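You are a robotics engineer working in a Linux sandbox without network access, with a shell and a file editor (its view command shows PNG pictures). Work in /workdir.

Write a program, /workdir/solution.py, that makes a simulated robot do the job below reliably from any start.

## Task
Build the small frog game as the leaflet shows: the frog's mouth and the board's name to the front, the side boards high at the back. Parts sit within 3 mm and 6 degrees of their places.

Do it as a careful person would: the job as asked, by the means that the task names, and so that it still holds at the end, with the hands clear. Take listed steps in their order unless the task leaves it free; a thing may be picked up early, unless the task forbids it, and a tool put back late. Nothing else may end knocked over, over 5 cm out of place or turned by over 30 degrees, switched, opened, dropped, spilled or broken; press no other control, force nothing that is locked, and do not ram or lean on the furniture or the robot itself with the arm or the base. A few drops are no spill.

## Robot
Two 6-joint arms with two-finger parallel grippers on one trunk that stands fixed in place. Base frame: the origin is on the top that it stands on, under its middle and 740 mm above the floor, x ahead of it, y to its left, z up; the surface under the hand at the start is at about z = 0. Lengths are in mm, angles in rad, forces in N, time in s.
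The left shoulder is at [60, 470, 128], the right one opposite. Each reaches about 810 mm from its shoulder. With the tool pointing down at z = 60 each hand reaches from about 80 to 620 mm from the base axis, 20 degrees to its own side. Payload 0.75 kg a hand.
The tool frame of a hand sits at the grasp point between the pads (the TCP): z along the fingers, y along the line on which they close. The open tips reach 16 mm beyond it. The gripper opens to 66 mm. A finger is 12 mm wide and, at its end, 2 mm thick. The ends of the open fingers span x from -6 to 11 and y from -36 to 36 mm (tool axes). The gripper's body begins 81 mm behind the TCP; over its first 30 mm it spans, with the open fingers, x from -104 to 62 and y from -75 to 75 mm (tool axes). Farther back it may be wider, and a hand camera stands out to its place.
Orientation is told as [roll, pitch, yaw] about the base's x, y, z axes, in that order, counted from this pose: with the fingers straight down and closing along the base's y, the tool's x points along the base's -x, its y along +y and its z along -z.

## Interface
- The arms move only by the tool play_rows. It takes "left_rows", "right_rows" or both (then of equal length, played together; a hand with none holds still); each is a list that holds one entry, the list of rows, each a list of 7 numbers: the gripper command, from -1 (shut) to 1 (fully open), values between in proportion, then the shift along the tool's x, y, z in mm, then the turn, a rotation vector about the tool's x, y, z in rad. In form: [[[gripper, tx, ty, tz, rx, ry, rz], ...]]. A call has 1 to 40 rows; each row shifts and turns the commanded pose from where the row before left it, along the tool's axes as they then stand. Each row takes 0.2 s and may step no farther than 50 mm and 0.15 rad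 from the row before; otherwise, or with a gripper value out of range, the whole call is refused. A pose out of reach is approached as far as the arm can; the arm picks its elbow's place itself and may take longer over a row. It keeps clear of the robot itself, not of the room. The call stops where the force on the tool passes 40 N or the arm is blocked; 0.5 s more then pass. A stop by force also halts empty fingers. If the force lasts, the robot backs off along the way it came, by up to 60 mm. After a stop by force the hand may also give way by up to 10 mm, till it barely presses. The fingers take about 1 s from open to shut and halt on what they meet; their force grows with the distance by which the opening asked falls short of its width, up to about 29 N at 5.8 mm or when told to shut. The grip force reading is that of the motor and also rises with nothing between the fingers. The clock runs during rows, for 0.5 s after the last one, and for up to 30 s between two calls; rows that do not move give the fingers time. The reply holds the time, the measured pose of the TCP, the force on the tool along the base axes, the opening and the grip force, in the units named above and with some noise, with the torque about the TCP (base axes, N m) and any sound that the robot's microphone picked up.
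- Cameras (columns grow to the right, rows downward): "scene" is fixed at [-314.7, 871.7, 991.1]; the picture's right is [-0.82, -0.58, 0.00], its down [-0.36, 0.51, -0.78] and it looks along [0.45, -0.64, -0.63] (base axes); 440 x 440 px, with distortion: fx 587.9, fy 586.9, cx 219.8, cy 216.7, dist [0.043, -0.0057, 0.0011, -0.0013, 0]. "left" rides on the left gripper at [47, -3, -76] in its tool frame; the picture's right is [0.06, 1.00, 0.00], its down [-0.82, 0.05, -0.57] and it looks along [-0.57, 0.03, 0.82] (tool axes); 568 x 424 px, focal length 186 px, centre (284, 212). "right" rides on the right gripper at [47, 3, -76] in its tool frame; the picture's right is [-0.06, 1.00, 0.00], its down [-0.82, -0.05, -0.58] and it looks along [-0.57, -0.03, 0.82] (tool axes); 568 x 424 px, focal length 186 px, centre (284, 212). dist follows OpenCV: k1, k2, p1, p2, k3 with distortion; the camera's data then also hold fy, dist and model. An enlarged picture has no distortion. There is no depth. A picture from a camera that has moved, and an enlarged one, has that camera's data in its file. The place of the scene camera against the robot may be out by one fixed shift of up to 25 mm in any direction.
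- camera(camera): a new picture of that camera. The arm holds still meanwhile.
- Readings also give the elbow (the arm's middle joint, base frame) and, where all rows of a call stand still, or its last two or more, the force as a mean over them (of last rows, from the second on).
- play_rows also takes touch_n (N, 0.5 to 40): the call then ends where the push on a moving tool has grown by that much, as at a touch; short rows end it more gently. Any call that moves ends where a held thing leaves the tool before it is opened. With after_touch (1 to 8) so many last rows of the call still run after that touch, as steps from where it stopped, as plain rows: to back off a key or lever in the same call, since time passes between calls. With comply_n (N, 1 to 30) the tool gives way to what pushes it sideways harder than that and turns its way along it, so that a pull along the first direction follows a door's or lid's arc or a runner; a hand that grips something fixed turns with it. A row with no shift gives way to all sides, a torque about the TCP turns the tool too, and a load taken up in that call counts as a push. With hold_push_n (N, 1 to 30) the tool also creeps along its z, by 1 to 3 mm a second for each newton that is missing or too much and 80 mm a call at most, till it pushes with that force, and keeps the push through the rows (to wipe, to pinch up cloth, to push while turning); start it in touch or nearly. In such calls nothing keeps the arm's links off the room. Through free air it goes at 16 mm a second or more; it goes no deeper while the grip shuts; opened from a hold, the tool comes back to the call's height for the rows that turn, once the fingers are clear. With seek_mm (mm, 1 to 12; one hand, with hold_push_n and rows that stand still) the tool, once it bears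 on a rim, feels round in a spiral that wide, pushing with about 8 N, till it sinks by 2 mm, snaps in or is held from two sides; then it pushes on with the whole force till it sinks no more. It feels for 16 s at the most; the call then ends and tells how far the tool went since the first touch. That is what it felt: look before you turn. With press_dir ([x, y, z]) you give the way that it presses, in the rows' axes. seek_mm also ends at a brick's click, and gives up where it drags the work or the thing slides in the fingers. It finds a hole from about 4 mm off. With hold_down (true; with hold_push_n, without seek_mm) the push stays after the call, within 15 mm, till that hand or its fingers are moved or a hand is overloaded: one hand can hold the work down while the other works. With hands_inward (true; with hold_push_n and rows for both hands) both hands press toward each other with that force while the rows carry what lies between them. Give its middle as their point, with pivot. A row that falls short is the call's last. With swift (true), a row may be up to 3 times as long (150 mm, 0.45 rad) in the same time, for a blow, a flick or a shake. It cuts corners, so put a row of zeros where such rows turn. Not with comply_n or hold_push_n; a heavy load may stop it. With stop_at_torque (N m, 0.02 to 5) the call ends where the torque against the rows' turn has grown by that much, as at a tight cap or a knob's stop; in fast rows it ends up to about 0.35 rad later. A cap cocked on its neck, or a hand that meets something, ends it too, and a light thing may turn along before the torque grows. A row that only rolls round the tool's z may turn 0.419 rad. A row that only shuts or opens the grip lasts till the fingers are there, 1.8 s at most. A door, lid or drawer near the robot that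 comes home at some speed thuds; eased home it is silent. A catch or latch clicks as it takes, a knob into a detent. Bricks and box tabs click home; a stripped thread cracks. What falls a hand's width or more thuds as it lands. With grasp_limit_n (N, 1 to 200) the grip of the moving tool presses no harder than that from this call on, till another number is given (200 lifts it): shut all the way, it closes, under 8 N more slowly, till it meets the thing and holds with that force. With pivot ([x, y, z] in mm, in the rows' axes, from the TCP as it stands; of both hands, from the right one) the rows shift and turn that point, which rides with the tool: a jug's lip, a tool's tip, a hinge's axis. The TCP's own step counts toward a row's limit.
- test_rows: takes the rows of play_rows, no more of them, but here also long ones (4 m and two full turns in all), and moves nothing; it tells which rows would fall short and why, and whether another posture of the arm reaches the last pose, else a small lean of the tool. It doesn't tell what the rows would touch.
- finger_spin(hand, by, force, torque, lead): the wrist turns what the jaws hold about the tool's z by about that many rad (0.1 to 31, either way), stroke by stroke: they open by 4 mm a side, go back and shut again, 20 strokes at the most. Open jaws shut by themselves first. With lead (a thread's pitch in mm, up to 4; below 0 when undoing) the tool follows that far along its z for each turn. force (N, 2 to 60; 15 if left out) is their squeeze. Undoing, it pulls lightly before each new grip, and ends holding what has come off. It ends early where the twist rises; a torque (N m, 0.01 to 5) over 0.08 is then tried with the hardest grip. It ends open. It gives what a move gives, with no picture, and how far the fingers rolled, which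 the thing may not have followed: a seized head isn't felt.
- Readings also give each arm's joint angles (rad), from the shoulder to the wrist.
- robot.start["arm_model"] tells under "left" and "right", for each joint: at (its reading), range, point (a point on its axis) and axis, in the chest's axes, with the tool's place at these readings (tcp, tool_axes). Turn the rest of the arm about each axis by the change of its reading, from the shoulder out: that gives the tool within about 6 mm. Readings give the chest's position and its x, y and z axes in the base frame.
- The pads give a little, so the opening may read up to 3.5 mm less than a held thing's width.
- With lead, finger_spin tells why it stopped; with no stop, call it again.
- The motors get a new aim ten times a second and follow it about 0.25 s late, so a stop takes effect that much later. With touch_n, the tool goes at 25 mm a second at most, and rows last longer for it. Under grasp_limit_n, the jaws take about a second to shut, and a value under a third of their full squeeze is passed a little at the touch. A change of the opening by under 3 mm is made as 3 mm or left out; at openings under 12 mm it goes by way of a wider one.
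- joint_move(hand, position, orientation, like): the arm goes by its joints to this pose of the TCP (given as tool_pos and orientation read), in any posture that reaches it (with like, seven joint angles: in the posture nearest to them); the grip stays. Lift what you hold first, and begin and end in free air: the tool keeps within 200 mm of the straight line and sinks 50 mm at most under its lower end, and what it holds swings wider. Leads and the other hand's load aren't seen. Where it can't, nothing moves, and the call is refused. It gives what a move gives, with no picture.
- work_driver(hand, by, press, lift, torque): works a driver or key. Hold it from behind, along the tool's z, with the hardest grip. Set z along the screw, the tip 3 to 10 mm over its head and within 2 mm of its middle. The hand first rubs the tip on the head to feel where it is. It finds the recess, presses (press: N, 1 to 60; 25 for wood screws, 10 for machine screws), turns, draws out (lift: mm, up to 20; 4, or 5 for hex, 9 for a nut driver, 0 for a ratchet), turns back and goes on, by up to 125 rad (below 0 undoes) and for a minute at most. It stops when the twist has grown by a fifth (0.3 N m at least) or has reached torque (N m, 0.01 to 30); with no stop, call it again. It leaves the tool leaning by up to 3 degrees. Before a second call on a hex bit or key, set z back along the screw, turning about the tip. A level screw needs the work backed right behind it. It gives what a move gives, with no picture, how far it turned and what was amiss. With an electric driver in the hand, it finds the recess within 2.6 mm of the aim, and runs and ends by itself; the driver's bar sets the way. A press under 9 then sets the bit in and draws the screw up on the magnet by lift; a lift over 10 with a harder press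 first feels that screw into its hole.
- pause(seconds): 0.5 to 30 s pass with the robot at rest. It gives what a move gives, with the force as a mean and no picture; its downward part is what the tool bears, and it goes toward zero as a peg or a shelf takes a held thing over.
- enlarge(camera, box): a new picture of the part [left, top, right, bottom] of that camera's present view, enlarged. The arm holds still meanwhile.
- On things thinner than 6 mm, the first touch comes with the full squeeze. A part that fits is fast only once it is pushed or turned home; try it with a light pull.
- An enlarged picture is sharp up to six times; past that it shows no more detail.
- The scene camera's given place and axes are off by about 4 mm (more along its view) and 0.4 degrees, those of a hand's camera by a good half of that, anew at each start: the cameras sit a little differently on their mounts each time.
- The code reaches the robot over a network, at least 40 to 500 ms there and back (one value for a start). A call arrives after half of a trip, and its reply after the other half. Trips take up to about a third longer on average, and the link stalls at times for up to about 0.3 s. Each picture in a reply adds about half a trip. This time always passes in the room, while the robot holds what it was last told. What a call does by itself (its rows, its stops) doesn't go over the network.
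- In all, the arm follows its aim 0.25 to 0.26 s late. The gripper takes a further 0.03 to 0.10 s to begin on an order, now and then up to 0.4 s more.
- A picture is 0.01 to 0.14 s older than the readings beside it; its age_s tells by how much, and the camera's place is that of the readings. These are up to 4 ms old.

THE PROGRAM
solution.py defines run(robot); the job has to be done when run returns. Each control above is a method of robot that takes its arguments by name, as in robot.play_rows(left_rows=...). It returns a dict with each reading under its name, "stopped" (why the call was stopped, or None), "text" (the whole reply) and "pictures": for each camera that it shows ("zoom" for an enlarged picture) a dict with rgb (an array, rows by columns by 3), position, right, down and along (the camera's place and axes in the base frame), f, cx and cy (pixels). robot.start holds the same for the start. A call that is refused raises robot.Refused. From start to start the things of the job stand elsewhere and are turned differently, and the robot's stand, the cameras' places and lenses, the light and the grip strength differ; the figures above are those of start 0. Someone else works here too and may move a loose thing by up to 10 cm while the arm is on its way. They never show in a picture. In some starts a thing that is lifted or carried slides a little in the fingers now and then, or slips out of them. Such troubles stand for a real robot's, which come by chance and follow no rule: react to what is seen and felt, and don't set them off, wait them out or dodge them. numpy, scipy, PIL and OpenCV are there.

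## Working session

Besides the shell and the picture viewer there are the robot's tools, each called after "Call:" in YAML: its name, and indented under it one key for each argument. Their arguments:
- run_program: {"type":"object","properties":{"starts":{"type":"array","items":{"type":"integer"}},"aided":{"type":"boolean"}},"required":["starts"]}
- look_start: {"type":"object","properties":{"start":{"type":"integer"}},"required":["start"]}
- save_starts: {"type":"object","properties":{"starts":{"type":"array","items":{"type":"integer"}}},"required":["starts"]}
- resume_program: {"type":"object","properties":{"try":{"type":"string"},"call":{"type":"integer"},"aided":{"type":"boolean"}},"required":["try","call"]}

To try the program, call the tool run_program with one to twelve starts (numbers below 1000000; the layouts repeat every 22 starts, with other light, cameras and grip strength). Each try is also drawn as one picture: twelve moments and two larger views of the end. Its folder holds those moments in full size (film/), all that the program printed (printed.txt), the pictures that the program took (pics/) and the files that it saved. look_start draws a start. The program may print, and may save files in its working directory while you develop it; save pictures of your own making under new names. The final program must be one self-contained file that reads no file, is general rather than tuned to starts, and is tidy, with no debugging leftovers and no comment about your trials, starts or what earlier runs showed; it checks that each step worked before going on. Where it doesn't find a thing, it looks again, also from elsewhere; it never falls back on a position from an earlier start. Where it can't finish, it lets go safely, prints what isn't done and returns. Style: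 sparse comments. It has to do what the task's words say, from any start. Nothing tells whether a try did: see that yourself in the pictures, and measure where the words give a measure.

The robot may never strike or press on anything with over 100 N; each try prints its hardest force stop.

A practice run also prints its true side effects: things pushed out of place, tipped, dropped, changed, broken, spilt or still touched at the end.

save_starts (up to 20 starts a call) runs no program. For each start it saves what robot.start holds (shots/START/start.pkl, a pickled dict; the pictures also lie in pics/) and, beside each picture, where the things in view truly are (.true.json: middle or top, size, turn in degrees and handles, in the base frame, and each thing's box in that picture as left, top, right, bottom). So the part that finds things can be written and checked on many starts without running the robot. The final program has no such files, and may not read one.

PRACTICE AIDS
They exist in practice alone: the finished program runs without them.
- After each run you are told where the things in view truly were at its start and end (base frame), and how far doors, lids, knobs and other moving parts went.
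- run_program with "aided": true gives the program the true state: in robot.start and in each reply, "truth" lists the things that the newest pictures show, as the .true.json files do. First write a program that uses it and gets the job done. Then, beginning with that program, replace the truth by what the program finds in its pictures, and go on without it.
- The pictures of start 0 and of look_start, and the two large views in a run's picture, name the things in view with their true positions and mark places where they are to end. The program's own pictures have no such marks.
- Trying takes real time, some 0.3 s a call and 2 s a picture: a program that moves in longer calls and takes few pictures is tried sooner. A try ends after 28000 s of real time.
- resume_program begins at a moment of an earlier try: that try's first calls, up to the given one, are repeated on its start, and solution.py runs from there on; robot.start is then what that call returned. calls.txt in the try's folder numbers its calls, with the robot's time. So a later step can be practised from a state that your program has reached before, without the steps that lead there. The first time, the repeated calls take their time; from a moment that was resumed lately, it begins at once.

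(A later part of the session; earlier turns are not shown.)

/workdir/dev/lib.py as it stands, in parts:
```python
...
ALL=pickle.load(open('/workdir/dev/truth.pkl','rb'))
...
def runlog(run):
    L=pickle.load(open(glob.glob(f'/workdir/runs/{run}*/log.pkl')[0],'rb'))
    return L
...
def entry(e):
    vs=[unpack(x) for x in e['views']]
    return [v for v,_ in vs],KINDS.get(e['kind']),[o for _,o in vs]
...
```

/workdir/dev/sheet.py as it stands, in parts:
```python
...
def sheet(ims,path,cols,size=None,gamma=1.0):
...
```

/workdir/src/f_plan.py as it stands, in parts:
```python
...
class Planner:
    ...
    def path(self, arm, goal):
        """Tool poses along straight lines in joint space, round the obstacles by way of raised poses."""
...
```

```bash
cd /workdir && cat src/i_work.py; for f in dev/build.sh dev/hook.py dev/aid.py dev/resume.py dev/lib.py dev/truth.py dev/sub.py dev/dry.py; do echo "=== $f"; cat $f; done
```

```text
# -------------------------------------------------------------------- work


def holding(arm, width):
    return 0.45 * width < arm.width < width + 4


class Builder(Surveyor):
    """Takes the parts to their seats."""

    def take(self, arm, part, grasp):
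        T = part.T @ grasp.T
        near = backed(T, 30)
        arm.line(near)
        arm.settle(near, 2, tries=3)
        arm.follow(line(near, T, 6))
        arm.settle(T, 1.5, tries=2)
        off = difference(arm.T, T) * (1, 0, 1, 0, 1, 0)
        arm.grip(0)
        if not holding(arm, grasp.width):
            self.let_go(arm, grasp.opening)
            raise Trouble(f"the {part.kind.name} was missed")
        part.carrier, part.local, part.width = arm, step(off) @ inverse(grasp.T), grasp.width

    def let_go(self, arm, opening):
        arm.relax()
        arm.grip(min(opening, FULL_OPEN))
        arm.friction.unsettle(0.005)
        arm.line(backed(arm.T, APPROACH), 8)

    def pick(self, part, route):
        """Tells whether it took the part; one that has moved is left for a new plan."""
        arm, planned = route.arm, part.T
        self.rest(self.partner(arm))
        arm.opening = route.grasp.opening
        self.travel(arm, backed(planned @ route.grasp.T, APPROACH))
        if part.carrier is self.box:
            self.sight_box(arm)
        if not self.sight_standing(arm, part):
            self.find_again(part)
            return False
        if np.abs(apply(part.T, part.kind.ends) - apply(planned, part.kind.ends)).max() > 8:
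            return False
        self.take(arm, part, route.grasp)
        arm.friction.unsettle(0.008)
        arm.line(shifted(arm.T, 30 * EZ), 6)
        return True

    def hand_over(self, board, route):
        giver, taker, grasp = route.arm, route.taker.arm, route.taker.grasp
        self.travel(giver, route.goal @ inverse(board.local))
        self.face(taker, board)
        if not self.sight_held(taker, board):
            raise Trouble("the board isn't seen in the hand")
        taker.opening = grasp.opening
        self.travel(taker, backed(board.T @ grasp.T, APPROACH))
        self.take(taker, board, grasp)
        self.let_go(giver, grasp.opening)
        self.rest(giver)

    def lower(self, arm, part, goal, depth):
        """Lowers the part onto its goal, circling lightly where it catches; tells whether it went all the way."""
        centre, lever = np.zeros(2), 4 * max(part.kind.ends[1, 0], 60)

        def tool(height, x=0.0, y=0.0, yaw=0.0):
            return goal @ flat(centre[0] + x, centre[1] + y, height, yaw) @ inverse(part.local)

        arm.follow(line(arm.T, tool(depth + 3), 4))
        arm.settle(tool(depth + 3), 1, apply(part.local, part.kind.ends), tries=2)
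        last, radii = depth + 3, [3, 4, 5, 6, 7, 5, 8]
        for stage in [*np.arange(depth - 7, 1, -12), -4]:
            arm.follow(line(tool(last), tool(stage), 3), free=False)
            while (off := difference(goal, part.T))[2] > max(stage, 0) + (2.5 if last > depth else 4):
                if not radii:
                    return False
                centre -= 0.6 * np.clip(off[:2], -3, 3)
                angles = np.arange(1, 25) * np.pi / 4
                arm.follow([tool(max(stage, off[2] - 8), r * np.cos(a), r * np.sin(a), r * np.sin(0.6 * a) / lever)
                            for a, r in zip(angles, radii.pop(0) * np.sin(angles / 6))], free=False)
            last = stage
        return True

    def place(self, part, route):
        arm, kind = route.arm, part.kind
        depth = 0 if route.seat is None else kind.depth
        seat = inverse(self.box.T) @ route.goal

        def hover(height):
            return shifted(self.box.T @ seat, height * EZ) @ inverse(part.local)

        watcher = self.partner(arm) if kind in BOARDS else arm
        self.rest(self.partner(arm))
        self.travel(arm, hover(depth + HOVER))
        self.box.nudge_box()
        if watcher is not arm:
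            self.face(watcher, part)
            self.sight_box(watcher)
        for looks in range(4):
            if not self.sight_box(arm) and route.seat is not None:
                raise Trouble("the box isn't where it was")
            if not self.sight_held(watcher, part):
                raise Trouble(f"the {kind.name} isn't seen in the hand")
            off = difference(arm.T, hover(depth + 10))
            if looks and np.linalg.norm(off[:3]) < 9 and np.linalg.norm(off[3:]) < 0.05:
                break
            if np.linalg.norm(off[3:]) > 0.15 or self.strain(arm, self.room(part), hover(0), part.width + 12,
                                                             depth + 10, strict=False) == np.inf:
                raise Trouble(f"the {kind.name} has shifted in the hand")
            arm.settle(hover(depth + 10), 2, tries=2)
        if not self.lower(arm, part, self.box.T @ seat, depth):
            arm.follow(line(arm.T, shifted(arm.T, (hover(depth + 10) - arm.T)[2, 3] * EZ), 5), free=False)
            raise Trouble(f"the {kind.name} won't go in")
        part.put(self.box.T @ seat, self.box if route.goal[2, 3] > 1 else None)
        self.let_go(arm, part.width + 12)
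        if route.seat is not None:
            part.seat = route.seat
            self.check(watcher, part)

    def check(self, arm, part):
        self.sight_box(arm)
        fit = self.sight([arm], part, [part.T], SEATED, 10)
        off = difference(part.T, fit.T)
        if fit.share > 0.4 and (np.linalg.norm(off[:3]) > 3 or np.linalg.norm(off[3:]) > 5 * DEG):
            print("not seated", part.kind.name, off)

    def advance(self, kind, seats):
        route, part = self.next_move(kind, seats)
        if part.carrier not in self.arms and not self.pick(part, route):
            return
        if route.taker:
            self.hand_over(part, route)
        else:
            self.place(part, route)

    def recover(self):
        for arm in self.arms:
            part = self.load(arm)
            arm.relax()
            if part and not holding(arm, part.width):
                part.put(part.T)
                arm.grip(FULL_OPEN)
                self.find_again(part)

    def build(self):
        self.survey()
        for kind, seats in STEPS:
            for _ in range(8 + 3 * len(seats)):
                free = [seat for seat in seats if not any(t.seat is seat for t in self.things)]
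                try:
                    if free:
                        self.advance(kind, free)
                except Trouble as trouble:
                    print(trouble)
                    self.recover()
        for arm in self.arms:
            self.rest(arm)


def run(robot):
    Builder(robot).build()
=== dev/build.sh
#!/bin/bash
# usage: build.sh final | dev | aided
cd /workdir
python - "$@" <<'P'
import sys,glob
mode=sys.argv[1]
s='\n'.join(open(f).read() for f in sorted(glob.glob('src/*.py')))
if mode!='final': s+='\n'+open('dev/truth.py').read()+open('dev/hook.py').read()
if mode=='aided': s+=open('dev/aid.py').read()
for extra in sys.argv[2:]: s+=open(extra).read()
open('solution.py','w').write(s); compile(s,'solution.py','exec'); print(mode,s.count('\n'),'lines')
P
=== dev/hook.py

# ---- development hook
import pickle, time, traceback, sys
np.set_printoptions(precision=1, suppress=True, linewidth=200)
LOG = []
class Spy:
    def __init__(s, robot): s.robot, s.start, s.Refused, s.n, s.truth, s.last, s.pics = robot, robot.start, robot.Refused, 0, robot.start.get('truth'), robot.start, 0
    def __getattr__(s, name):
        f = getattr(s.robot, name)
        def call(**k):
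            r = f(**k); s.n += 1; s.pics += name in ('camera', 'enlarge')
            if r.get('truth') and name in ('camera', 'enlarge'): s.truth = r['truth']
            if name == 'play_rows': s.last = r
            if r.get('stopped'): say('STOP', r['stopped'], r.get('left_tool_pos'), r.get('right_tool_pos'), r.get('left_grip_width'), r.get('right_grip_width'))
            return r
        return call
SPY = None; W = None
OUT = open('log.txt', 'w')
def say(*a): print(f'[{SPY.n}]', *a, file=OUT, flush=True)
def f6(d): return f'{np.round(d[:3],1)} {np.round(d[3:]/DEG,1)}'
def true_near(kind, T):
    if not SPY.truth: return None
    c = [U @ flat(0, 0, 0, 2*np.pi*k/kind.turns) for K, U in truth_things(SPY.truth) if K is kind for k in range(kind.turns)]
    return min(c, key=lambda U: np.linalg.norm(difference(T, U) * [1,1,1,30,30,30]), default=None)
NAMES = {id(k.shape): k for k in (BOX, FROG, STAND, WHEEL, BRIDGE, POST, NAME, SIDE, HOLDER, LEAFLET)}
_search = search
def search(views, shape, guesses, doubt, others, reach, **k):
    fit = _search(views, shape, guesses, doubt, others, reach, **k); kind = NAMES[id(shape)]
    caller = sys._getframe(1).f_code.co_name
    if caller == 'sight': caller = sys._getframe(2).f_code.co_name
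    U = true_near(kind, fit.T) if fit.share > .3 else None
    say(f'  #{len(LOG)} {caller} {kind.name} share {fit.share:.2f} n {fit.count} moved', f6(difference(guesses[0], fit.T)), '' if U is None else '| vs truth ' + f6(difference(U, fit.T)))
    LOG.append(dict(tag=caller, kind=kind.name, views=[pack(v, o) for v, o in zip(views, others)], fit=fit.T, share=fit.share, guesses=guesses, doubt=doubt, reach=reach, kw=k, truth=SPY.truth, call=SPY.n))
    return fit
def pack(v, others):
    if not hasattr(v, 'png'): v.png = cv2.imencode('.png', v.rgb)[1]
    return dict(png=v.png, f=v.f, centre=v.centre, T=v.T, others=[(s.solids, T, m) for s, T, m in others])
def wrap(cls, name, after=None, before=None):
    f = getattr(cls, name)
    def g(s, *a, **k):
        if before: before(s, *a, **k)
        r = f(s, *a, **k)
        if after: after(s, r, *a, **k)
        return r
    setattr(cls, name, g)
def tilt(T): return round(np.arccos(-T[2, 2]) / DEG)
wrap(Planner, 'next_move', lambda s, r, *a: say('PLAN', r[1].kind.name, r[0].arm.side, 'from', r[1].T[:3, 3], 'to', r[0].goal[:3, 3], 'tilt', tilt(r[1].T @ r[0].grasp.T), 'cost %.1f' % r[0].cost, 'handover' if r[0].taker else 'stop' if r[0].seat is None else '', 't %.0f' % SPY.last['time']))
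wrap(Watcher, 'travel', lambda s, r, arm, goal: say(' travel', arm.side, goal[:3, 3], 'off', f6(difference(goal, arm.T))))
wrap(Calibration, 'update', lambda s, r, *a: r or say('  box sighting REJECTED'))
wrap(Arm, 'grip', lambda s, r, o: say(' grip', s.side, o, '->', s.width))
wrap(Arm, 'settle', lambda s, r, T, tol, *a, **k: say('  settle %.1f/%.1f' % (r, tol)))
_follow = Arm.follow
def follow(s, poses, free=True):
    _follow(s, poses, free)
    fr = sys._getframe(1)
    if fr.f_code.co_name == 'lower' and not free:
        say('  circle' if len(poses) == 24 else '  lower', fr.f_locals['stage'], 'at', f6(difference(fr.f_locals['goal'], fr.f_locals['part'].T)), 'F', np.array(SPY.last[s.side + '_wrist_force']), 'w', s.width)
Arm.follow = follow
wrap(Builder, 'lower', lambda s, r, *a: r or say('  BLOCKED'))
STATES = {}
SEATS = [s for _, ss in STEPS for s in ss]
def dump_state(W):
    who = lambda c: None if c is None else 'box' if c is W.box else W.arms.index(c)
    st = {k: v for k, v in W.arms[0].robot.start.items() if k not in ('pictures', 'text', 'truth')}
    st['pictures'] = {c: {k: v for k, v in p.items() if k != 'rgb'} for c, p in W.arms[0].robot.start['pictures'].items()}
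    return pickle.dumps(dict(start=st, place=W.box.place, cov=W.box.cov, extra={k: v for k, v in vars(W).items() if k not in ('arms', 'box', 'things', 'views', 'survey', 'unseen', 'fixed', 'robot')},
        arms=[dict(error=a.error, fs=a.friction.state, fc=a.friction.cov, opening=a.opening, read=a.read, width=a.width, command=a.command) for a in W.arms],
        things=[(t.kind.name, t.local, who(t.carrier), next((i for i, s in enumerate(SEATS) if s is t.seat), None), t.width) for t in W.things]))
def load_state(robot, blob):
    global SPY, W
    d = pickle.loads(blob); SPY = Spy(robot); SPY.start = d['start']
    for p in SPY.start['pictures'].values(): p['rgb'] = np.zeros((424, 568, 3), np.uint8)
    SPY.last = {**d['start'], **robot.start}
    W = Builder(SPY); W.box.place, W.box.cov = d['place'], d['cov']; vars(W).update(d['extra'])
    for a, s in zip(W.arms, d['arms']):
        a.friction.state, a.friction.cov = s.pop('fs'), s.pop('fc'); vars(a).update(s)
    for name, local, who, seat, width in d['things']:
        t = Thing(next(k for k in NAMES.values() if k.name == name)); t.local = local; t.width = width
        t.carrier = None if who is None else W.box if who == 'box' else W.arms[who]; t.seat = None if seat is None else SEATS[seat]; W.things.append(t)
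    W.survey = lambda: None
def remember(*a, **k): STATES[SPY.n] = dump_state(W)
wrap(Planner, 'next_move', before=remember)
wrap(Builder, 'place', before=remember)
wrap(Builder, 'recover', before=lambda s: (say('TROUBLE', sys.exc_info()[1]), remember()))
RESUME = None
def main(W): W.build()
def run(robot):
    global SPY, W
    t0 = time.time()
    if RESUME: load_state(robot, RESUME[1]); SPY.n = RESUME[0]
    else: SPY = Spy(robot); W = Builder(SPY)
    try: main(W)
    except Exception: print(traceback.format_exc()[-400:]); say(traceback.format_exc())
    finally:
        pickle.dump(LOG, open('log.pkl', 'wb')); pickle.dump(STATES, open('states.pkl', 'wb')); print('calls', SPY.n, 'pics', SPY.pics, 'real %.0f cpu %.0f' % (time.time() - t0, time.process_time()))
        for a in W.arms: say(a.side, np.round(a.error * 1e3, 0), np.round(a.friction.state.T * 1e3, 1))
=== dev/aid.py

def aided_discover(self, arm, view):
    LOG.append(dict(tag='tile', kind=None, views=[pack(view, self.blockers(None, arm))], share=0, truth=SPY.truth, call=SPY.n, side=arm.side, box=self.box.T, known=[(t.kind.name, t.T) for t in self.known()]))
    say(f'  #{len(LOG)-1} tile', arm.side, view.T[:3, 3], len(SPY.truth))
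    for kind, T in truth_things(SPY.truth):
        if not any(k is kind and np.linalg.norm(U[:3, 3] - T[:3, 3]) < 15 for k, U in SEEN): SEEN.append((kind, T))
SEEN = []
_survey = Surveyor.survey
def aided_survey(self):
    _survey(self)
    for kind, T in SEEN:
        if kind not in (BOX, LEAFLET): self.things.append(Thing(kind, T))
        else: say('SURVEY', kind.name, f6(difference(T, next(t.T for t in self.things if t.kind is kind))))
    say('things', len(self.things), 't', SPY.last['time'])
def aided_again(self, part):
    arm = self.nearest(part.T[:3, 3]); hint = part.T; part.local = None; self.rest(self.partner(arm))
    for dx, dy in ((0, 0), (-90, 0), (90, 0), (0, 150), (0, -150)):
        goal = self.viewpoint(arm, np.array([hint[0, 3] + dx, hint[1, 3] + dy, 75]), 260, lambda R: 6 * (1 + (R @ AIM)[2]))
        if goal is None: continue
        self.travel(arm, goal); aided_discover(self, arm, arm.look(TILE)); LOG[-1]['tag'] = 'lost'
        ts = [t for t in SPY.truth if [k for k, _ in truth_things([t])] == [part.kind]]
        ts = [t for t in ts if not any(np.linalg.norm(o.T[:2, 3] - t['centre'][:2]) < 15 for o in self.known() if o.kind is part.kind)]
        if ts: break
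    say('FIND AGAIN', hint[:3, 3], ts); print('FIND AGAIN', part.kind.name, hint[:3, 3], [(t['centre'], t['tilt']) for t in ts])
    if ts and ts[0]['tilt'] < 5:
        T = truth_things(ts)[0][1]; part.put(T, self.box if T[2, 3] > 50 else None)
    elif ts: self.things.append(Thing(Kind('junk', Shape([block((-35, 35), (-35, 35), (-15, 20))], spacing=20)), flat(*ts[0]['centre'])))
_next = Planner.next_move
def aided_next(self, kind, seats):
    if not any(t.kind is kind and t.seat is None for t in self.known()): raise Trouble('gone')
    return _next(self, kind, seats)
Planner.next_move = aided_next
Surveyor.discover = aided_discover
Surveyor.survey = aided_survey
Surveyor.find_again = aided_again
=== dev/resume.py
import sys,pickle,glob,zlib,base64
S=pickle.load(open(glob.glob(f'/workdir/runs/{sys.argv[1]}*/states.pkl')[0],'rb'))
if len(sys.argv)<3: print(sorted(S)); sys.exit()
n=int(sys.argv[2])
open('/workdir/dev/_state.py','w').write(f"\nimport zlib,base64\nRESUME=({n},zlib.decompress(base64.b64decode({base64.b64encode(zlib.compress(S[n]))!r})))\n")
=== dev/lib.py
import glob,pickle,sys,json,time
for _f in sorted(glob.glob('/workdir/src/[a-x]_*.py')): exec(compile(open(_f).read(),_f,'exec'))
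sys.path.insert(0,'/workdir/dev')
from sheet import sheet
np.set_printoptions(precision=2,suppress=True,linewidth=200)
KINDS={k.name:k for k in (BOX,FROG,STAND,WHEEL,BRIDGE,POST,NAME,SIDE,HOLDER,LEAFLET)}
def draw(view,items,others=(),s=2,gamma=1.):
    im=cv2.resize(view.rgb,None,fx=s,fy=s,interpolation=cv2.INTER_CUBIC)
    if gamma!=1: im=(255*(im/255.)**gamma).astype(np.uint8)
    for shape,T in items:
        i=visible_edges(view,shape,T,others)
        if not len(i): continue
        uv,al,n=edge_frames(view,shape,T,i); off,tr=find_edges(view,uv,al,n,2)
        for p,o,t in zip(uv,off,tr):
            cv2.circle(im,tuple(np.round(((p+.5)*s-.5)*8).astype(int)),8,(0,255,255) if abs(o)<1.2 and t>.2 else (255,0,255),-1,cv2.LINE_AA,3)
    return im
def crop(view,shape,T,im,s=2,pad=15):
    uv=np.clip(view.project(apply(T,shape.corners)),0,view.size); a=np.maximum(uv.min(0)-pad,0); b=np.minimum(uv.max(0)+pad,view.size)
    a,b=(a*s).astype(int),(b*s).astype(int); return im[a[1]:b[1],a[0]:b[0]]
def outline(im,view,shape,T,s=2,col=(255,255,0)):
    m=cv2.resize(view.silhouette(shape,T),None,fx=s,fy=s,interpolation=cv2.INTER_NEAREST)
    cv2.drawContours(im,cv2.findContours(m,cv2.RETR_LIST,cv2.CHAIN_APPROX_NONE)[0],-1,col,1)
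from scipy.spatial import cKDTree
def fitdims(build,P,free,data,rounds=5,reach=3,verbose=True,sig=[30,30,30,.2,.2,.2],ps=3.):
    """data: list of [views,T,others]"""
    for it in range(rounds):
        S=build(P); key=lambda s:np.hstack([s.P,s.n1+s.n2,np.abs(s.tangent)]); D=[]
        for k in free:
            S2=build({**P,k:P[k]+.01}); d,j=cKDTree(key(S2)).query(key(S)); D.append(np.where(d[:,None]<.1,(S2.P[j]-S.P)/.01,0))
        D=np.array(D); H=np.eye(len(free))/ps**2; g=np.zeros(len(free)); sh=[]
        for d in data:
            f=refine(d[0],S,d[1],spread(*sig),d[2],(reach,2),d[1]); d[1]=T=f.T; sh.append(f.share)
            Hh=np.zeros((6+len(free),)*2); Hh[:6,:6]=np.diag(1/np.array(sig)**2); gg=np.zeros(6+len(free))
            for v in d[0]:
                i=visible_edges(v,S,T,d[2])
                if not len(i): continue
                uv,al,n=edge_frames(v,S,T,i); e,tr=find_edges(v,uv,al,n,reach); C=inverse(v.T)@T; Q=apply(C,S.P[i]); xy=Q[:,:2]/Q[:,2:]
                pull=np.column_stack([n,-np.sum(n*xy,1)])*v.f/Q[:,2:]@C[:3,:3]
                J=np.hstack([pull,np.cross(S.P[i],pull),np.einsum('knj,nj->nk',D[:,i],pull)]); w=tr/(1+(e/(reach*.4))**2/2)**2
                Hh+=J.T@(J*w[:,None]); gg+=J.T@(w*e)
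            K=Hh[6:,:6]@np.linalg.inv(Hh[:6,:6]); H+=Hh[6:,6:]-K@Hh[:6,6:]; g+=gg[6:]-K@gg[:6]
        dx=np.linalg.solve(H,g)
        for k,x in zip(free,dx): P[k]+=float(np.clip(x,-1.5,1.5))
    sd=np.sqrt(np.diag(np.linalg.inv(H)))
    if verbose: print('share',np.round(np.percentile(sh,[0,50,100]),2),' '.join(f'{k}={P[k]:.2f}({s:.2f})' for k,s in zip(free,sd)))
    return build(P)
ALL=pickle.load(open('/workdir/dev/truth.pkl','rb'))
exec(open('/workdir/dev/truth.py').read())
def fitto(i,w,h): k=min(w/i.shape[1],h/i.shape[0]); return cv2.resize(i,None,fx=k,fy=k,interpolation=cv2.INTER_AREA)
def fitsheet(data,S,name='a.png',cols=3,size=500,gamma=.7):
    sheet([fitto(crop(d[0][0],S,d[1],draw(d[0][0],[(S,d[1])],d[2],gamma=gamma)),size,size*.75) for d in data],name,cols)
class FakeRobot:
    def __init__(s,n): s.start=pickle.load(open(f'/workdir/shots/{n}/start.pkl','rb'))
def runlog(run):
    L=pickle.load(open(glob.glob(f'/workdir/runs/{run}*/log.pkl')[0],'rb'))
    return L
_SH={}
def unpack(e):
    v=View(cv2.imdecode(e['png'],1),e['f'],e['centre'],e['T'])
    oth=[]
    for solids,T,m in e['others']:
        key=np.vstack(solids).round(2).tobytes()
        if key not in _SH: _SH[key]=Shape(solids,spacing=30)
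        oth.append((_SH[key],T,m))
    return v,oth
def entry(e):
    vs=[unpack(x) for x in e['views']]
    return [v for v,_ in vs],KINDS.get(e['kind']),[o for _,o in vs]
def show(run,ids,name='a.png',cols=2,s=1.3,gamma=.75,cropped=False):
    L=runlog(run); ims=[]
    for i in ids:
        vs,k,oths=entry(L[i])
        for v,oth in zip(vs,oths):
            im=draw(v,[(k.shape,L[i]['fit'])] if k else [],oth,s=s,gamma=gamma)
            if cropped: im=fitto(crop(v,k.shape,L[i]['fit'],im,s=s,pad=25),500,400)
            im=np.ascontiguousarray(im); cv2.putText(im,f"{i} {L[i]['share']:.2f}",(4,16),0,.55,(255,255,255),2); ims.append(im)
    sheet(ims,name,cols)
=== dev/truth.py
def truth_things(ts):
    out=[]
    for t in ts:
        for key,k in (('game box',BOX),('iron frog',FROG),('stand',STAND),('wheel',WHEEL),('bridge',BRIDGE),('post',POST),('name',NAME),('side',SIDE),('holder',HOLDER),('leaflet',LEAFLET)):
            if key in t['name']:
                out.append((k,flat(*t['centre'][:2],70 if k is BOX else t['foot_top_z'][0],t['yaw']*DEG+(np.pi/2 if k is HOLDER else 0))@flat(0,5 if k is FROG else 0)))
    return out
=== dev/sub.py
def sub(p,*pairs):
    p='/workdir/'+p; s=open(p).read()
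    for a,b in pairs:
        assert s.count(a)==1,(p,a,s.count(a))
        s=s.replace(a,b)
    open(p,'w').write(s)
=== dev/dry.py
import sys; sys.path.insert(0,'/workdir/dev')
from lib import *
def world(s,things=None):
    W=Watcher(FakeRobot(s))
    for k,T in things or truth_things(ALL[s]):
        if k is BOX: W.box.put_box(T); W.things.append(Thing(k,T,W.box))
        else: W.things.append(Thing(k,T))
    for a in W.arms: a.read=a.home
    return W
def tilt(T): return round(np.arccos(-T[2,2])/DEG)
def dry(W):
    out=[]
    def go(a,T):
        try: p=W.path(a,T); n=len(p)
        except Trouble as e: out.append('NOPATH'); n=0
        a.read=T; return n
    for kind,seats in STEPS:
        seats=list(seats)
        while seats:
            try: r,t=W.next_move(kind,seats)
            except Trouble: out.append(f'NOROUTE {kind.name}'); break
            a=r.arm; o=W.partner(a)
            if o.read is not o.home: go(o,o.home)
            T=t.T@r.grasp.T; a.opening=a.width=r.grasp.opening; go(a,backed(T,APPROACH)); a.read=T; t.put(t.T,a); a.opening=0; a.width=r.grasp.width; a.read=shifted(T,30*EZ)
            txt=f'{kind.name[:2]}{a.side[0].upper()}{tilt(T)}'
            if r.taker:
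                go(a,r.goal@r.grasp.T); b=r.taker.arm; b.opening=b.width=30; B=r.goal@r.taker.grasp.T; go(b,backed(B,APPROACH)); b.read=B; t.put(t.T,b); b.opening=0;b.width=6; a.opening=a.width=30; a.read=backed(a.read,APPROACH); go(a,a.home)
                txt+=f'[{r.grasp.T[0,3]:.0f}]>H{tilt(B)}[{r.taker.grasp.T[0,3]:.0f}]({r.cost:.0f})'; a=b; r=W.onward(t,seats,[Route(0,b,r.taker.grasp)],False)
            T=r.goal@r.grasp.T; go(a,shifted(T,((kind.depth if r.seat is not None else 0)+HOVER)*EZ))
            if kind in BOARDS:
                n=t.T[:3,1]; o=W.partner(a); W.travel=go
                try: W.face(o,t); txt+=f' w{np.arccos(abs(o.read[:3,:3]@AIM@n))/DEG:.0f}/{np.arccos(abs(o.read[:3,1]@t.T[:3,0]))/DEG:.0f}'
                except Trouble: txt+=' NOVIEW'
            a.read=T; t.put(r.goal,W.box); a.opening=a.width=r.grasp.width+12; a.read=backed(T,APPROACH)
            if r.seat is not None: t.seat=r.seat; seats=[s for s in seats if s is not r.seat]
            out.append(txt+('~' if r.seat is None else '')+f'({r.cost:.0f})')
    return out
if __name__=='__main__':
    for s in map(int,sys.argv[1:]):
        t0=time.time(); print(s,' '.join(dry(world(s))),f'{time.time()-t0:.0f}s',flush=True)
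```

```bash
cd /workdir && ls runs; cat dev/sheet.py; sed -i "s/('leaflet',LEAFLET)/('game leaflet',LEAFLET)/" dev/truth.py; python - <<'P'
import sys; sys.path.insert(0,'dev')
from lib import *
for t in ALL[0]: print({k:v for k,v in t.items() if k in('name','centre','size','yaw','tilt','foot_top_z')})
L=runlog('017_start4'); T=[i for i,e in enumerate(L) if e['tag']=='tile']; print(T)
ims=[]
for i in T:
    vs,k,o=entry(L[i]); im=cv2.resize(vs[0].rgb,None,fx=.55,fy=.55,interpolation=cv2.INTER_AREA); im=np.ascontiguousarray(im); cv2.putText(im,str(i),(4,16),0,.55,(255,255,255),2); ims.append(im)
sheet(ims,'a.png',5)
P
ls pics
```

```text
002_start1
003_start6
004_start6
005_start6
006_start0
006_start7
006_start9
007_start0
008_start0
009_start0
010_start0
011_start0
012_start0
013_start0
014_start0
015_start0
016_start0
017_start1
017_start2
017_start4
018_start2
019_start2
020_start4
import cv2,numpy as np
def sheet(ims,path,cols,size=None,gamma=1.0):
    ims=[np.ascontiguousarray(i) for i in ims]
    if size: ims=[cv2.resize(i,size,interpolation=cv2.INTER_AREA if i.shape[1]>size[0] else cv2.INTER_CUBIC) for i in ims]
    H=max(i.shape[0] for i in ims); W=max(i.shape[1] for i in ims)
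    rows=(len(ims)+cols-1)//cols; o=np.zeros((rows*H,cols*W,3),np.uint8)
    for k,i in enumerate(ims): o[k//cols*H:k//cols*H+i.shape[0],k%cols*W:k%cols*W+i.shape[1]]=i
    if gamma!=1: o=(255*(o/255.)**gamma).astype(np.uint8)
    cv2.imwrite('/workdir/pics/'+path,o[:,:,::-1])
{'name': 'frog game box', 'centre': [247.0, 73.0, 44.0], 'size': [320.0, 270.0, 88.0], 'yaw': -83.0, 'tilt': 0, 'foot_top_z': [0.0, 88.0]}
{'name': 'grooved corner post', 'centre': [391.0, -274.0, 35.0], 'size': [26.0, 26.0, 70.0], 'yaw': 93.0, 'tilt': 0, 'foot_top_z': [0.0, 70.0]}
{'name': 'grooved corner post', 'centre': [294.0, -349.0, 35.0], 'size': [26.0, 26.0, 70.0], 'yaw': -101.0, 'tilt': 0, 'foot_top_z': [0.0, 70.0]}
{'name': 'grooved corner post', 'centre': [347.0, -326.0, 35.0], 'size': [26.0, 26.0, 70.0], 'yaw': 46.0, 'tilt': 0, 'foot_top_z': [0.0, 70.0]}
{'name': 'grooved corner post', 'centre': [49.0, -306.0, 35.0], 'size': [26.0, 26.0, 70.0], 'yaw': -89.0, 'tilt': 0, 'foot_top_z': [0.0, 70.0]}
{'name': 'green name board', 'centre': [311.0, 398.0, 60.0], 'size': [268.0, 6.0, 108.0], 'yaw': 20.0, 'tilt': 0, 'foot_top_z': [6.0, 114.0]}
{'name': 'red side board', 'centre': [328.0, 353.0, 40.0], 'size': [218.0, 6.0, 68.0], 'yaw': 20.0, 'tilt': 0, 'foot_top_z': [6.0, 74.0]}
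{'name': 'red side board', 'centre': [344.0, 308.0, 40.0], 'size': [218.0, 6.0, 68.0], 'yaw': 20.0, 'tilt': 0, 'foot_top_z': [6.0, 74.0]}
{'name': 'green iron frog', 'centre': [303.0, -185.0, 30.0], 'size': [78.0, 57.0, 60.0], 'yaw': -58.0, 'tilt': 0, 'foot_top_z': [0.0, 60.0]}
{'name': 'black mill stand', 'centre': [467.0, -374.0, 22.0], 'size': [92.0, 46.0, 43.0], 'yaw': 150.0, 'tilt': 0, 'foot_top_z': [0.0, 43.0]}
{'name': 'brass paddle wheel', 'centre': [477.0, -235.0, 15.0], 'size': [72.0, 30.0, 30.0], 'yaw': -145.0, 'tilt': 0, 'foot_top_z': [0.0, 30.0]}
{'name': 'black iron bridge', 'centre': [170.0, -218.0, 19.0], 'size': [66.0, 18.0, 39.0], 'yaw': 119.0, 'tilt': 0, 'foot_top_z': [0.0, 39.0]}
{'name': 'black iron bridge', 'centre': [165.0, -360.0, 19.0], 'size': [66.0, 18.0, 39.0], 'yaw': 20.0, 'tilt': 0, 'foot_top_z': [0.0, 39.0]}
{'name': 'frog game leaflet', 'centre': [591.0, 104.0, 133.0], 'size': [420.0, 193.0, 265.0], 'yaw': -85.0, 'tilt': 0, 'foot_top_z': [0.0, 265.0]}
{'name': 'wooden board holder', 'centre': [328.0, 353.0, 10.0], 'size': [124.0, 120.0, 20.0], 'yaw': -70.0, 'tilt': 0, 'foot_top_z': [0.0, 20.0]}
[10, 11, 12, 13, 14, 15, 16, 17, 18, 19, 20, 21, 22, 23, 24, 25, 26, 27, 28, 29, 30, 31, 32, 33]
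a.png
b.png
c.png
d.png
leaf.png
sc0.png
sc1.png
```

View /workdir/pics/a.png

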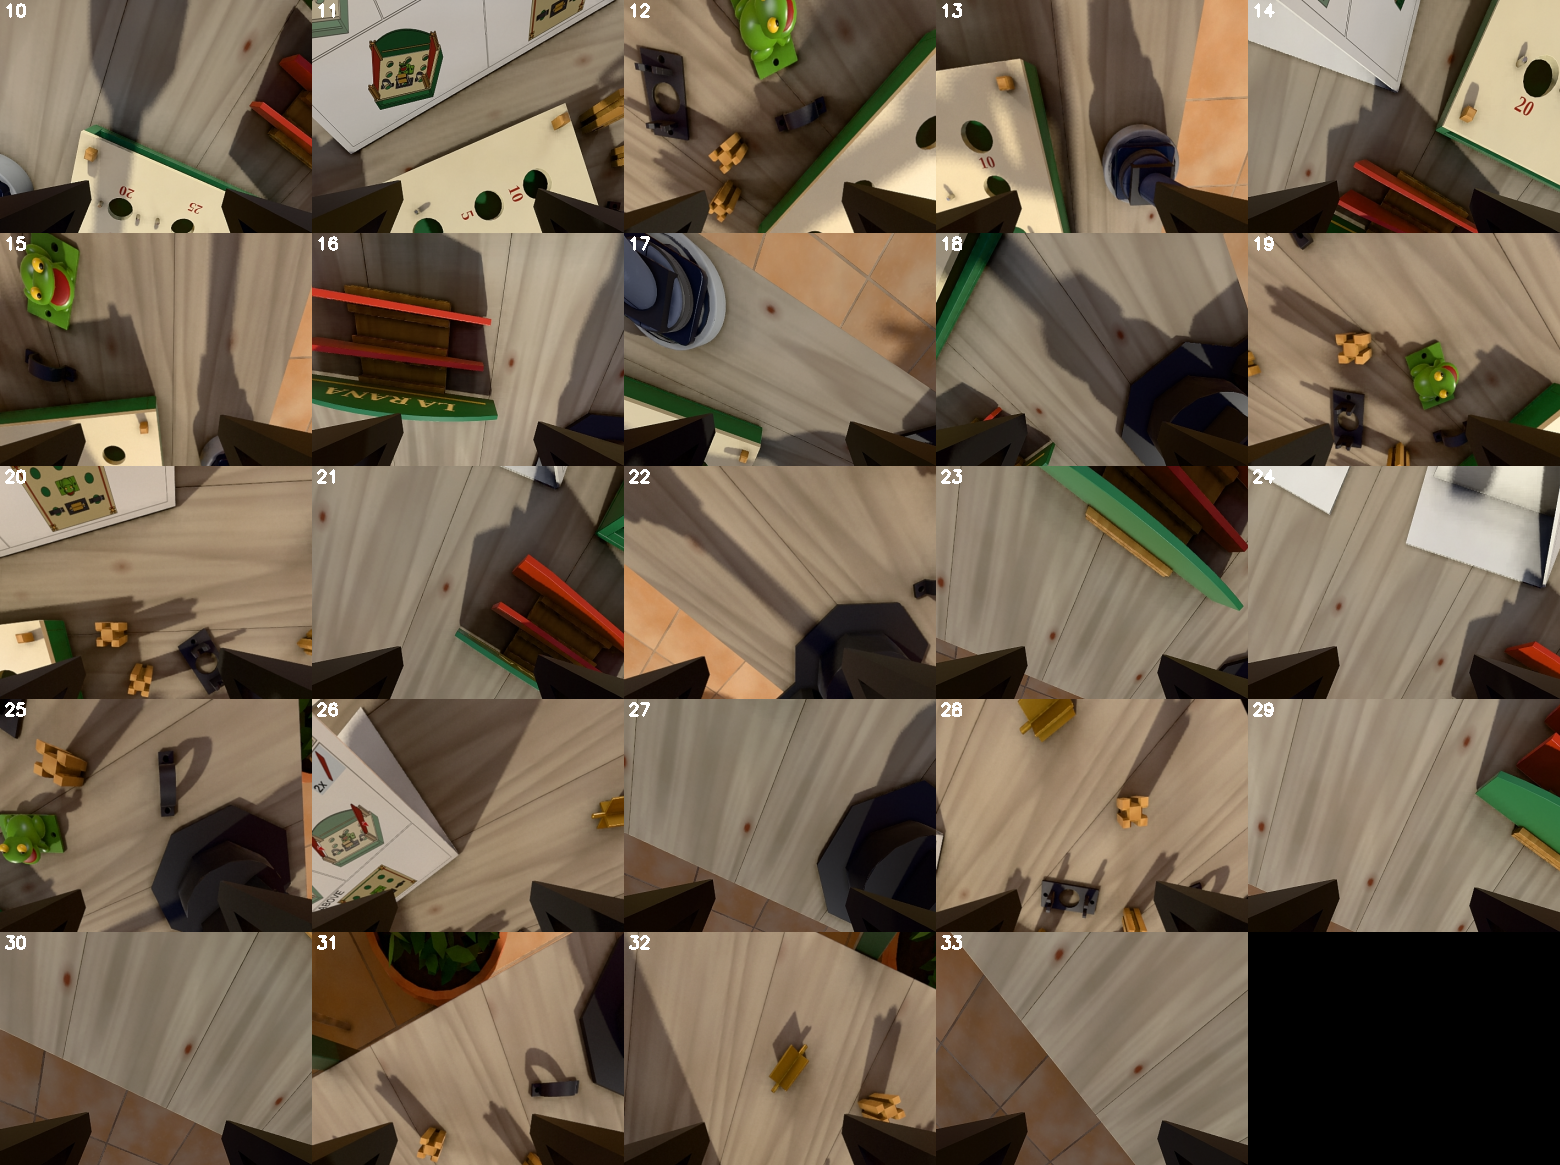

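View /workdir/start0/pics/000_scene.png

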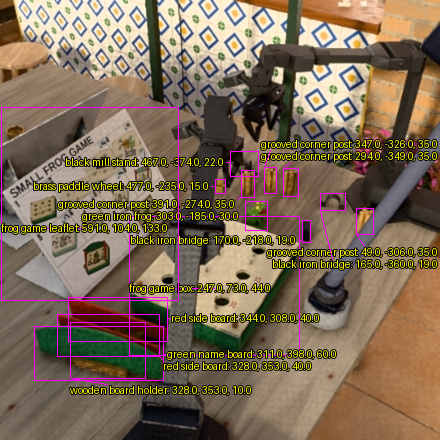

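```bash
cd /workdir && cat dev/x_short.py; cat runs/019_start2/printed.txt | head -30; cat runs/018_start2/printed.txt | head -20; grep -n "name board" runs/017_start4/log.txt | head -30
```

```text
def main(W):
    arm = W.arms[1]
    route, part = W.next_move(WHEEL, STEPS[2][1])
    T = part.T @ route.grasp.T
    np.set_printoptions(precision=2)
    arm.opening = route.grasp.opening
    P = W.path(arm, backed(T, 70)); print(len(P), np.array([joints(arm.shoulder, p) for p in P[::3]]))
    try: W.travel(arm, backed(T, 70))
    except Trouble as e: print(e)
    print('q', arm.q, 'cmd', joints(arm.shoulder, arm.command), 'want', arm.solve(backed(T, 70)), SPY.last['right_joint angles'], SPY.last['right_wrist_force'], SPY.last['text'][-500:])
q [ 1.05 -0.45  2.47 -0.14  1.29  2.44] cmd [ 1.04 -0.45  2.49 -0.14  1.26  2.45] want [ 1.05 -0.41  2.48 -0.14  1.28  2.45]
near [ 170.62 -355.83   51.62] q [ 1.01 -0.34  2.58 -0.16  1.11  2.45] every row is in reach
at [ 172.62 -363.33   22.65] q [ 0.98 -0.26  2.64 -0.19  0.97  2.46] right hand would fall short: row 1 (row 1: the arm would meet the robot's body; short by 28.0 mm and 0.017 rad; no clear posture reaches the last pose from here; it does with the tool turned by [-0.052, 0.244, -0.07] rad about the base axes)
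q [ 1.02 -0.35  2.58 -0.16  1.12  2.45] cmd [ 1.01 -0.32  2.59 -0.17  1.08  2.47] [-0.1, 0.7, 0.9] ot's body; short by 3.0 mm and 0.0 rad)
right joints allow a turn about the tool's z of: [0.524, 0.0]
chest position: [-0.1, 0.2, 128.1]
chest axes: [[1.0, 0.0, 0.0], [0.0, 1.0, 0.0], [0.0, 0.0, 1.0]]
q [ 1.02 -0.35  2.58 -0.16  1.12  2.45] cmd [ 0.98 -0.24  2.66 -0.2   0.93  2.48] [-0.2, 0.8, 0.2] t's body; short by 10.0 mm and 0.0 rad)
right joints allow a turn about the tool's z of: [0.524, 0.0]
chest position: [-0.1, 0.2, 128.1]
chest axes: [[1.0, 0.0, 0.0], [0.0, 1.0, 0.0], [0.0, 0.0, 1.0]]
calls 240 pics 0 real 28 cpu 2
pre [ 167.94 -345.83   90.26] q [ 1.05 -0.41  2.48 -0.14  1.28  2.45] {'stopped': None, 'text': 'right hand would fall short: row 1 (row 1: joint 6 at its end (1 is at the shoulder); short by 154.0 mm and 0.75 rad; another posture of the arm reaches the last pose)', 'right hand would fall short': 'row 1 (row 1: joint 6 at its end (1 is at the shoulder); short by 154.0 mm and 0.75 rad; another posture of the arm reaches the last pose)', 'pictures': {}}
near [ 170.62 -355.83   51.62] q [ 1.01 -0.34  2.58 -0.16  1.11  2.45] {'stopped': None, 'text': 'right hand would fall short: row 1 (row 1: joint 6 at its end (1 is at the shoulder); short by 162.0 mm and 0.75 rad; another posture of the arm reaches the last pose)', 'right hand would fall short': 'row 1 (row 1: joint 6 at its end (1 is at the shoulder); short by 162.0 mm and 0.75 rad; another posture of the arm reaches the last pose)', 'pictures': {}}
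at [ 172.62 -363.33   22.65] q [ 0.98 -0.27  2.64 -0.19  0.96  2.46] {'stopped': None, 'text': 'right hand would fall short: row 1 (row 1: joint 6 at its end (1 is at the shoulder); short by 168.0 mm and 0.75 rad; another posture of the arm reaches the last pose)', 'right hand would fall short': 'row 1 (row 1: joint 6 at its end (1 is at the shoulder); short by 168.0 mm and 0.75 rad; another posture of the arm reaches the last pose)', 'pictures': {}}
q [ 1.04 -0.45  2.48 -0.14  1.29  2.44] cmd [ 1.04 -0.45  2.49 -0.14  1.26  2.45] [1.045, -0.449, 0.0, 2.475, -0.136, 1.286, 2.442] time: 276.5
left_tool_pos: [284.4, 480.1, 273.0]
left_orientation: [0.073, -0.005, -0.011]
left_wrist_force: [0.8, 1.5, -0.4]
left_torque: [-0.01, -0.04, -0.03]
left_grip_width: 66.1
left_finger_force: 0.1
left_joint angles: [0.021, -0.436, 0.0, 1.85, -0.075, 1.724, -0.003]
left_elbow: [-13.1, 471.1, 425.1]
right_tool_pos: [162.5, -345.2, 96.9]
right_orientation: [-0.019, -0.213, -1.346]
right_wrist_force: [1.4, 1.8, 0.9]
right_torque: [-0.03, 0.0, 0.02]
right_grip_width: 51.5
right_finger_force: 0.2
right_joint angles: [1.045, -0.449, 0.0, 2.475, -0.136, 1.286, 2.442]
right_elbow: [22.2, -536
303:[353] PLAN name board left from [392. 355.   6.] to [320.   0. 200.] tilt 28 cost 17.6 handover t 697
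306:[356]   #107 sight_standing name board share 1.00 n 74 moved [ 3.8 -7.7 -0. ] [ 0.  0. -1.] | vs truth [ 3.8 -7.7 -0. ] [ 0.  0. -1.]
307:[356] PLAN name board left from [395.3 347.1   6. ] to [320.   0. 200.] tilt 28 cost 17.6 handover t 714
309:[358]   #108 sight_standing name board share 0.95 n 87 moved [0.1 0.3 0.1] [-0. -0.  0.] | vs truth [ 3.8 -7.4  0.1] [ 0. -0. -1.]
315:[370]   #109 sight_held name board share 0.59 n 243 moved [-12.    1.4  10. ] [0.7 4.4 0. ] | vs truth [ 4.3 -2.7 47.6] [ 0.1  6.2 -0.7]
321:[379] TROUBLE the name board was missed
322:[381] PLAN name board left from [326.6  13.5 199.2] to [200. -60. 200.] tilt 26 cost 14.6 handover t 769
325:[385]   #110 sight_held name board share 0.49 n 292 moved [-11.9   4.7 -28.9] [1.3 3.3 0. ] | vs truth [-6.6  3.  14.4] [ 1.2  3.8 -1.5]
327:[387] PLAN name board left from [201.1 -61.7 204.8] to [200. -60. 200.] tilt 32 cost 14.6 handover t 785
330:[391]   #111 sight_held name board share 0.48 n 290 moved [-10.9   3.2 -31.2] [0.9 3.5 0.2] | vs truth [-3.4  1.9 13.6] [ 1.1  3.7 -1.4]
332:[393] PLAN name board left from [201.6 -63.1 199.8] to [200. -60. 200.] tilt 32 cost 14.6 handover t 790
335:[397]   #112 sight_held name board share 0.34 n 290 moved [-17.2   5.1 -26. ] [1.8 4.7 0.1] | vs truth [-9.7  3.6 18. ] [ 1.7  4.8 -0.9]
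337:[399] PLAN name board left from [200.4 -60.8 197.7] to [200. -60. 200.] tilt 32 cost 14.6 handover t 796
340:[403]   #113 sight_held name board share 0.47 n 293 moved [-12.2   4.7 -29.6] [1.5 3.5 0.2] | vs truth [-5.3  3.6 14. ] [ 1.6  3.4 -0.9]
342:[405] PLAN name board left from [200.3 -59.9 203. ] to [200. -60. 200.] tilt 32 cost 14.6 handover t 802
345:[409]   #114 sight_held name board share 0.34 n 275 moved [ -5.7  -0.  -27.1] [ 0.4 10.7  0. ] | vs truth [ 1.5 -0.7 18.8] [ 0.6 10.6 -1. ]
347:[411] PLAN name board left from [200.  -60.9 200.7] to [200. -60. 200.] tilt 32 cost 14.6 handover t 808
350:[415]   #115 sight_held name board share 0.47 n 294 moved [-11.8   3.7 -30.6] [1.1 3.5 0.1] | vs truth [-5.   2.8 13.9] [ 1.1  3.5 -0.9]
352:[417] PLAN name board left from [199.8 -60.1 199.6] to [200. -60. 200.] tilt 32 cost 14.6 handover t 814
355:[421]   #116 sight_held name board share 0.35 n 264 moved [ -6.2   0.5 -26.1] [-0.8  9.5 -0.4] | vs truth [ 1.5 -1.1 18.3] [-0.4  9.4 -1.5]
357:[423] PLAN name board left from [201.3 -60.5 199.1] to [200. -60. 200.] tilt 32 cost 14.6 handover t 820
360:[427]   #117 sight_held name board share 0.49 n 292 moved [-10.2   2.5 -31.3] [0.6 3.6 0.1] | vs truth [-3.3  2.  13.1] [ 0.9  3.5 -0.9]
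362:[429] PLAN name board left from [200.9 -60.5 199.9] to [200. -60. 200.] tilt 32 cost 14.6 handover t 825
365:[433]   #118 sight_held name board share 0.49 n 293 moved [-14.2   4.7 -29.1] [1.6 3.5 0.1] | vs truth [-7.6  3.3 14.6] [ 1.6  3.5 -0.7]
378:[445] FIND AGAIN [288.7 254.9 165.4] [{'name': 'green name board', 'centre': [229.0, -27.0, 121.0], 'size': [268.0, 6.0, 108.0], 'yaw': -115.0, 'tilt': 30, 'foot_top_z': [69.0, 173.0]}]
```

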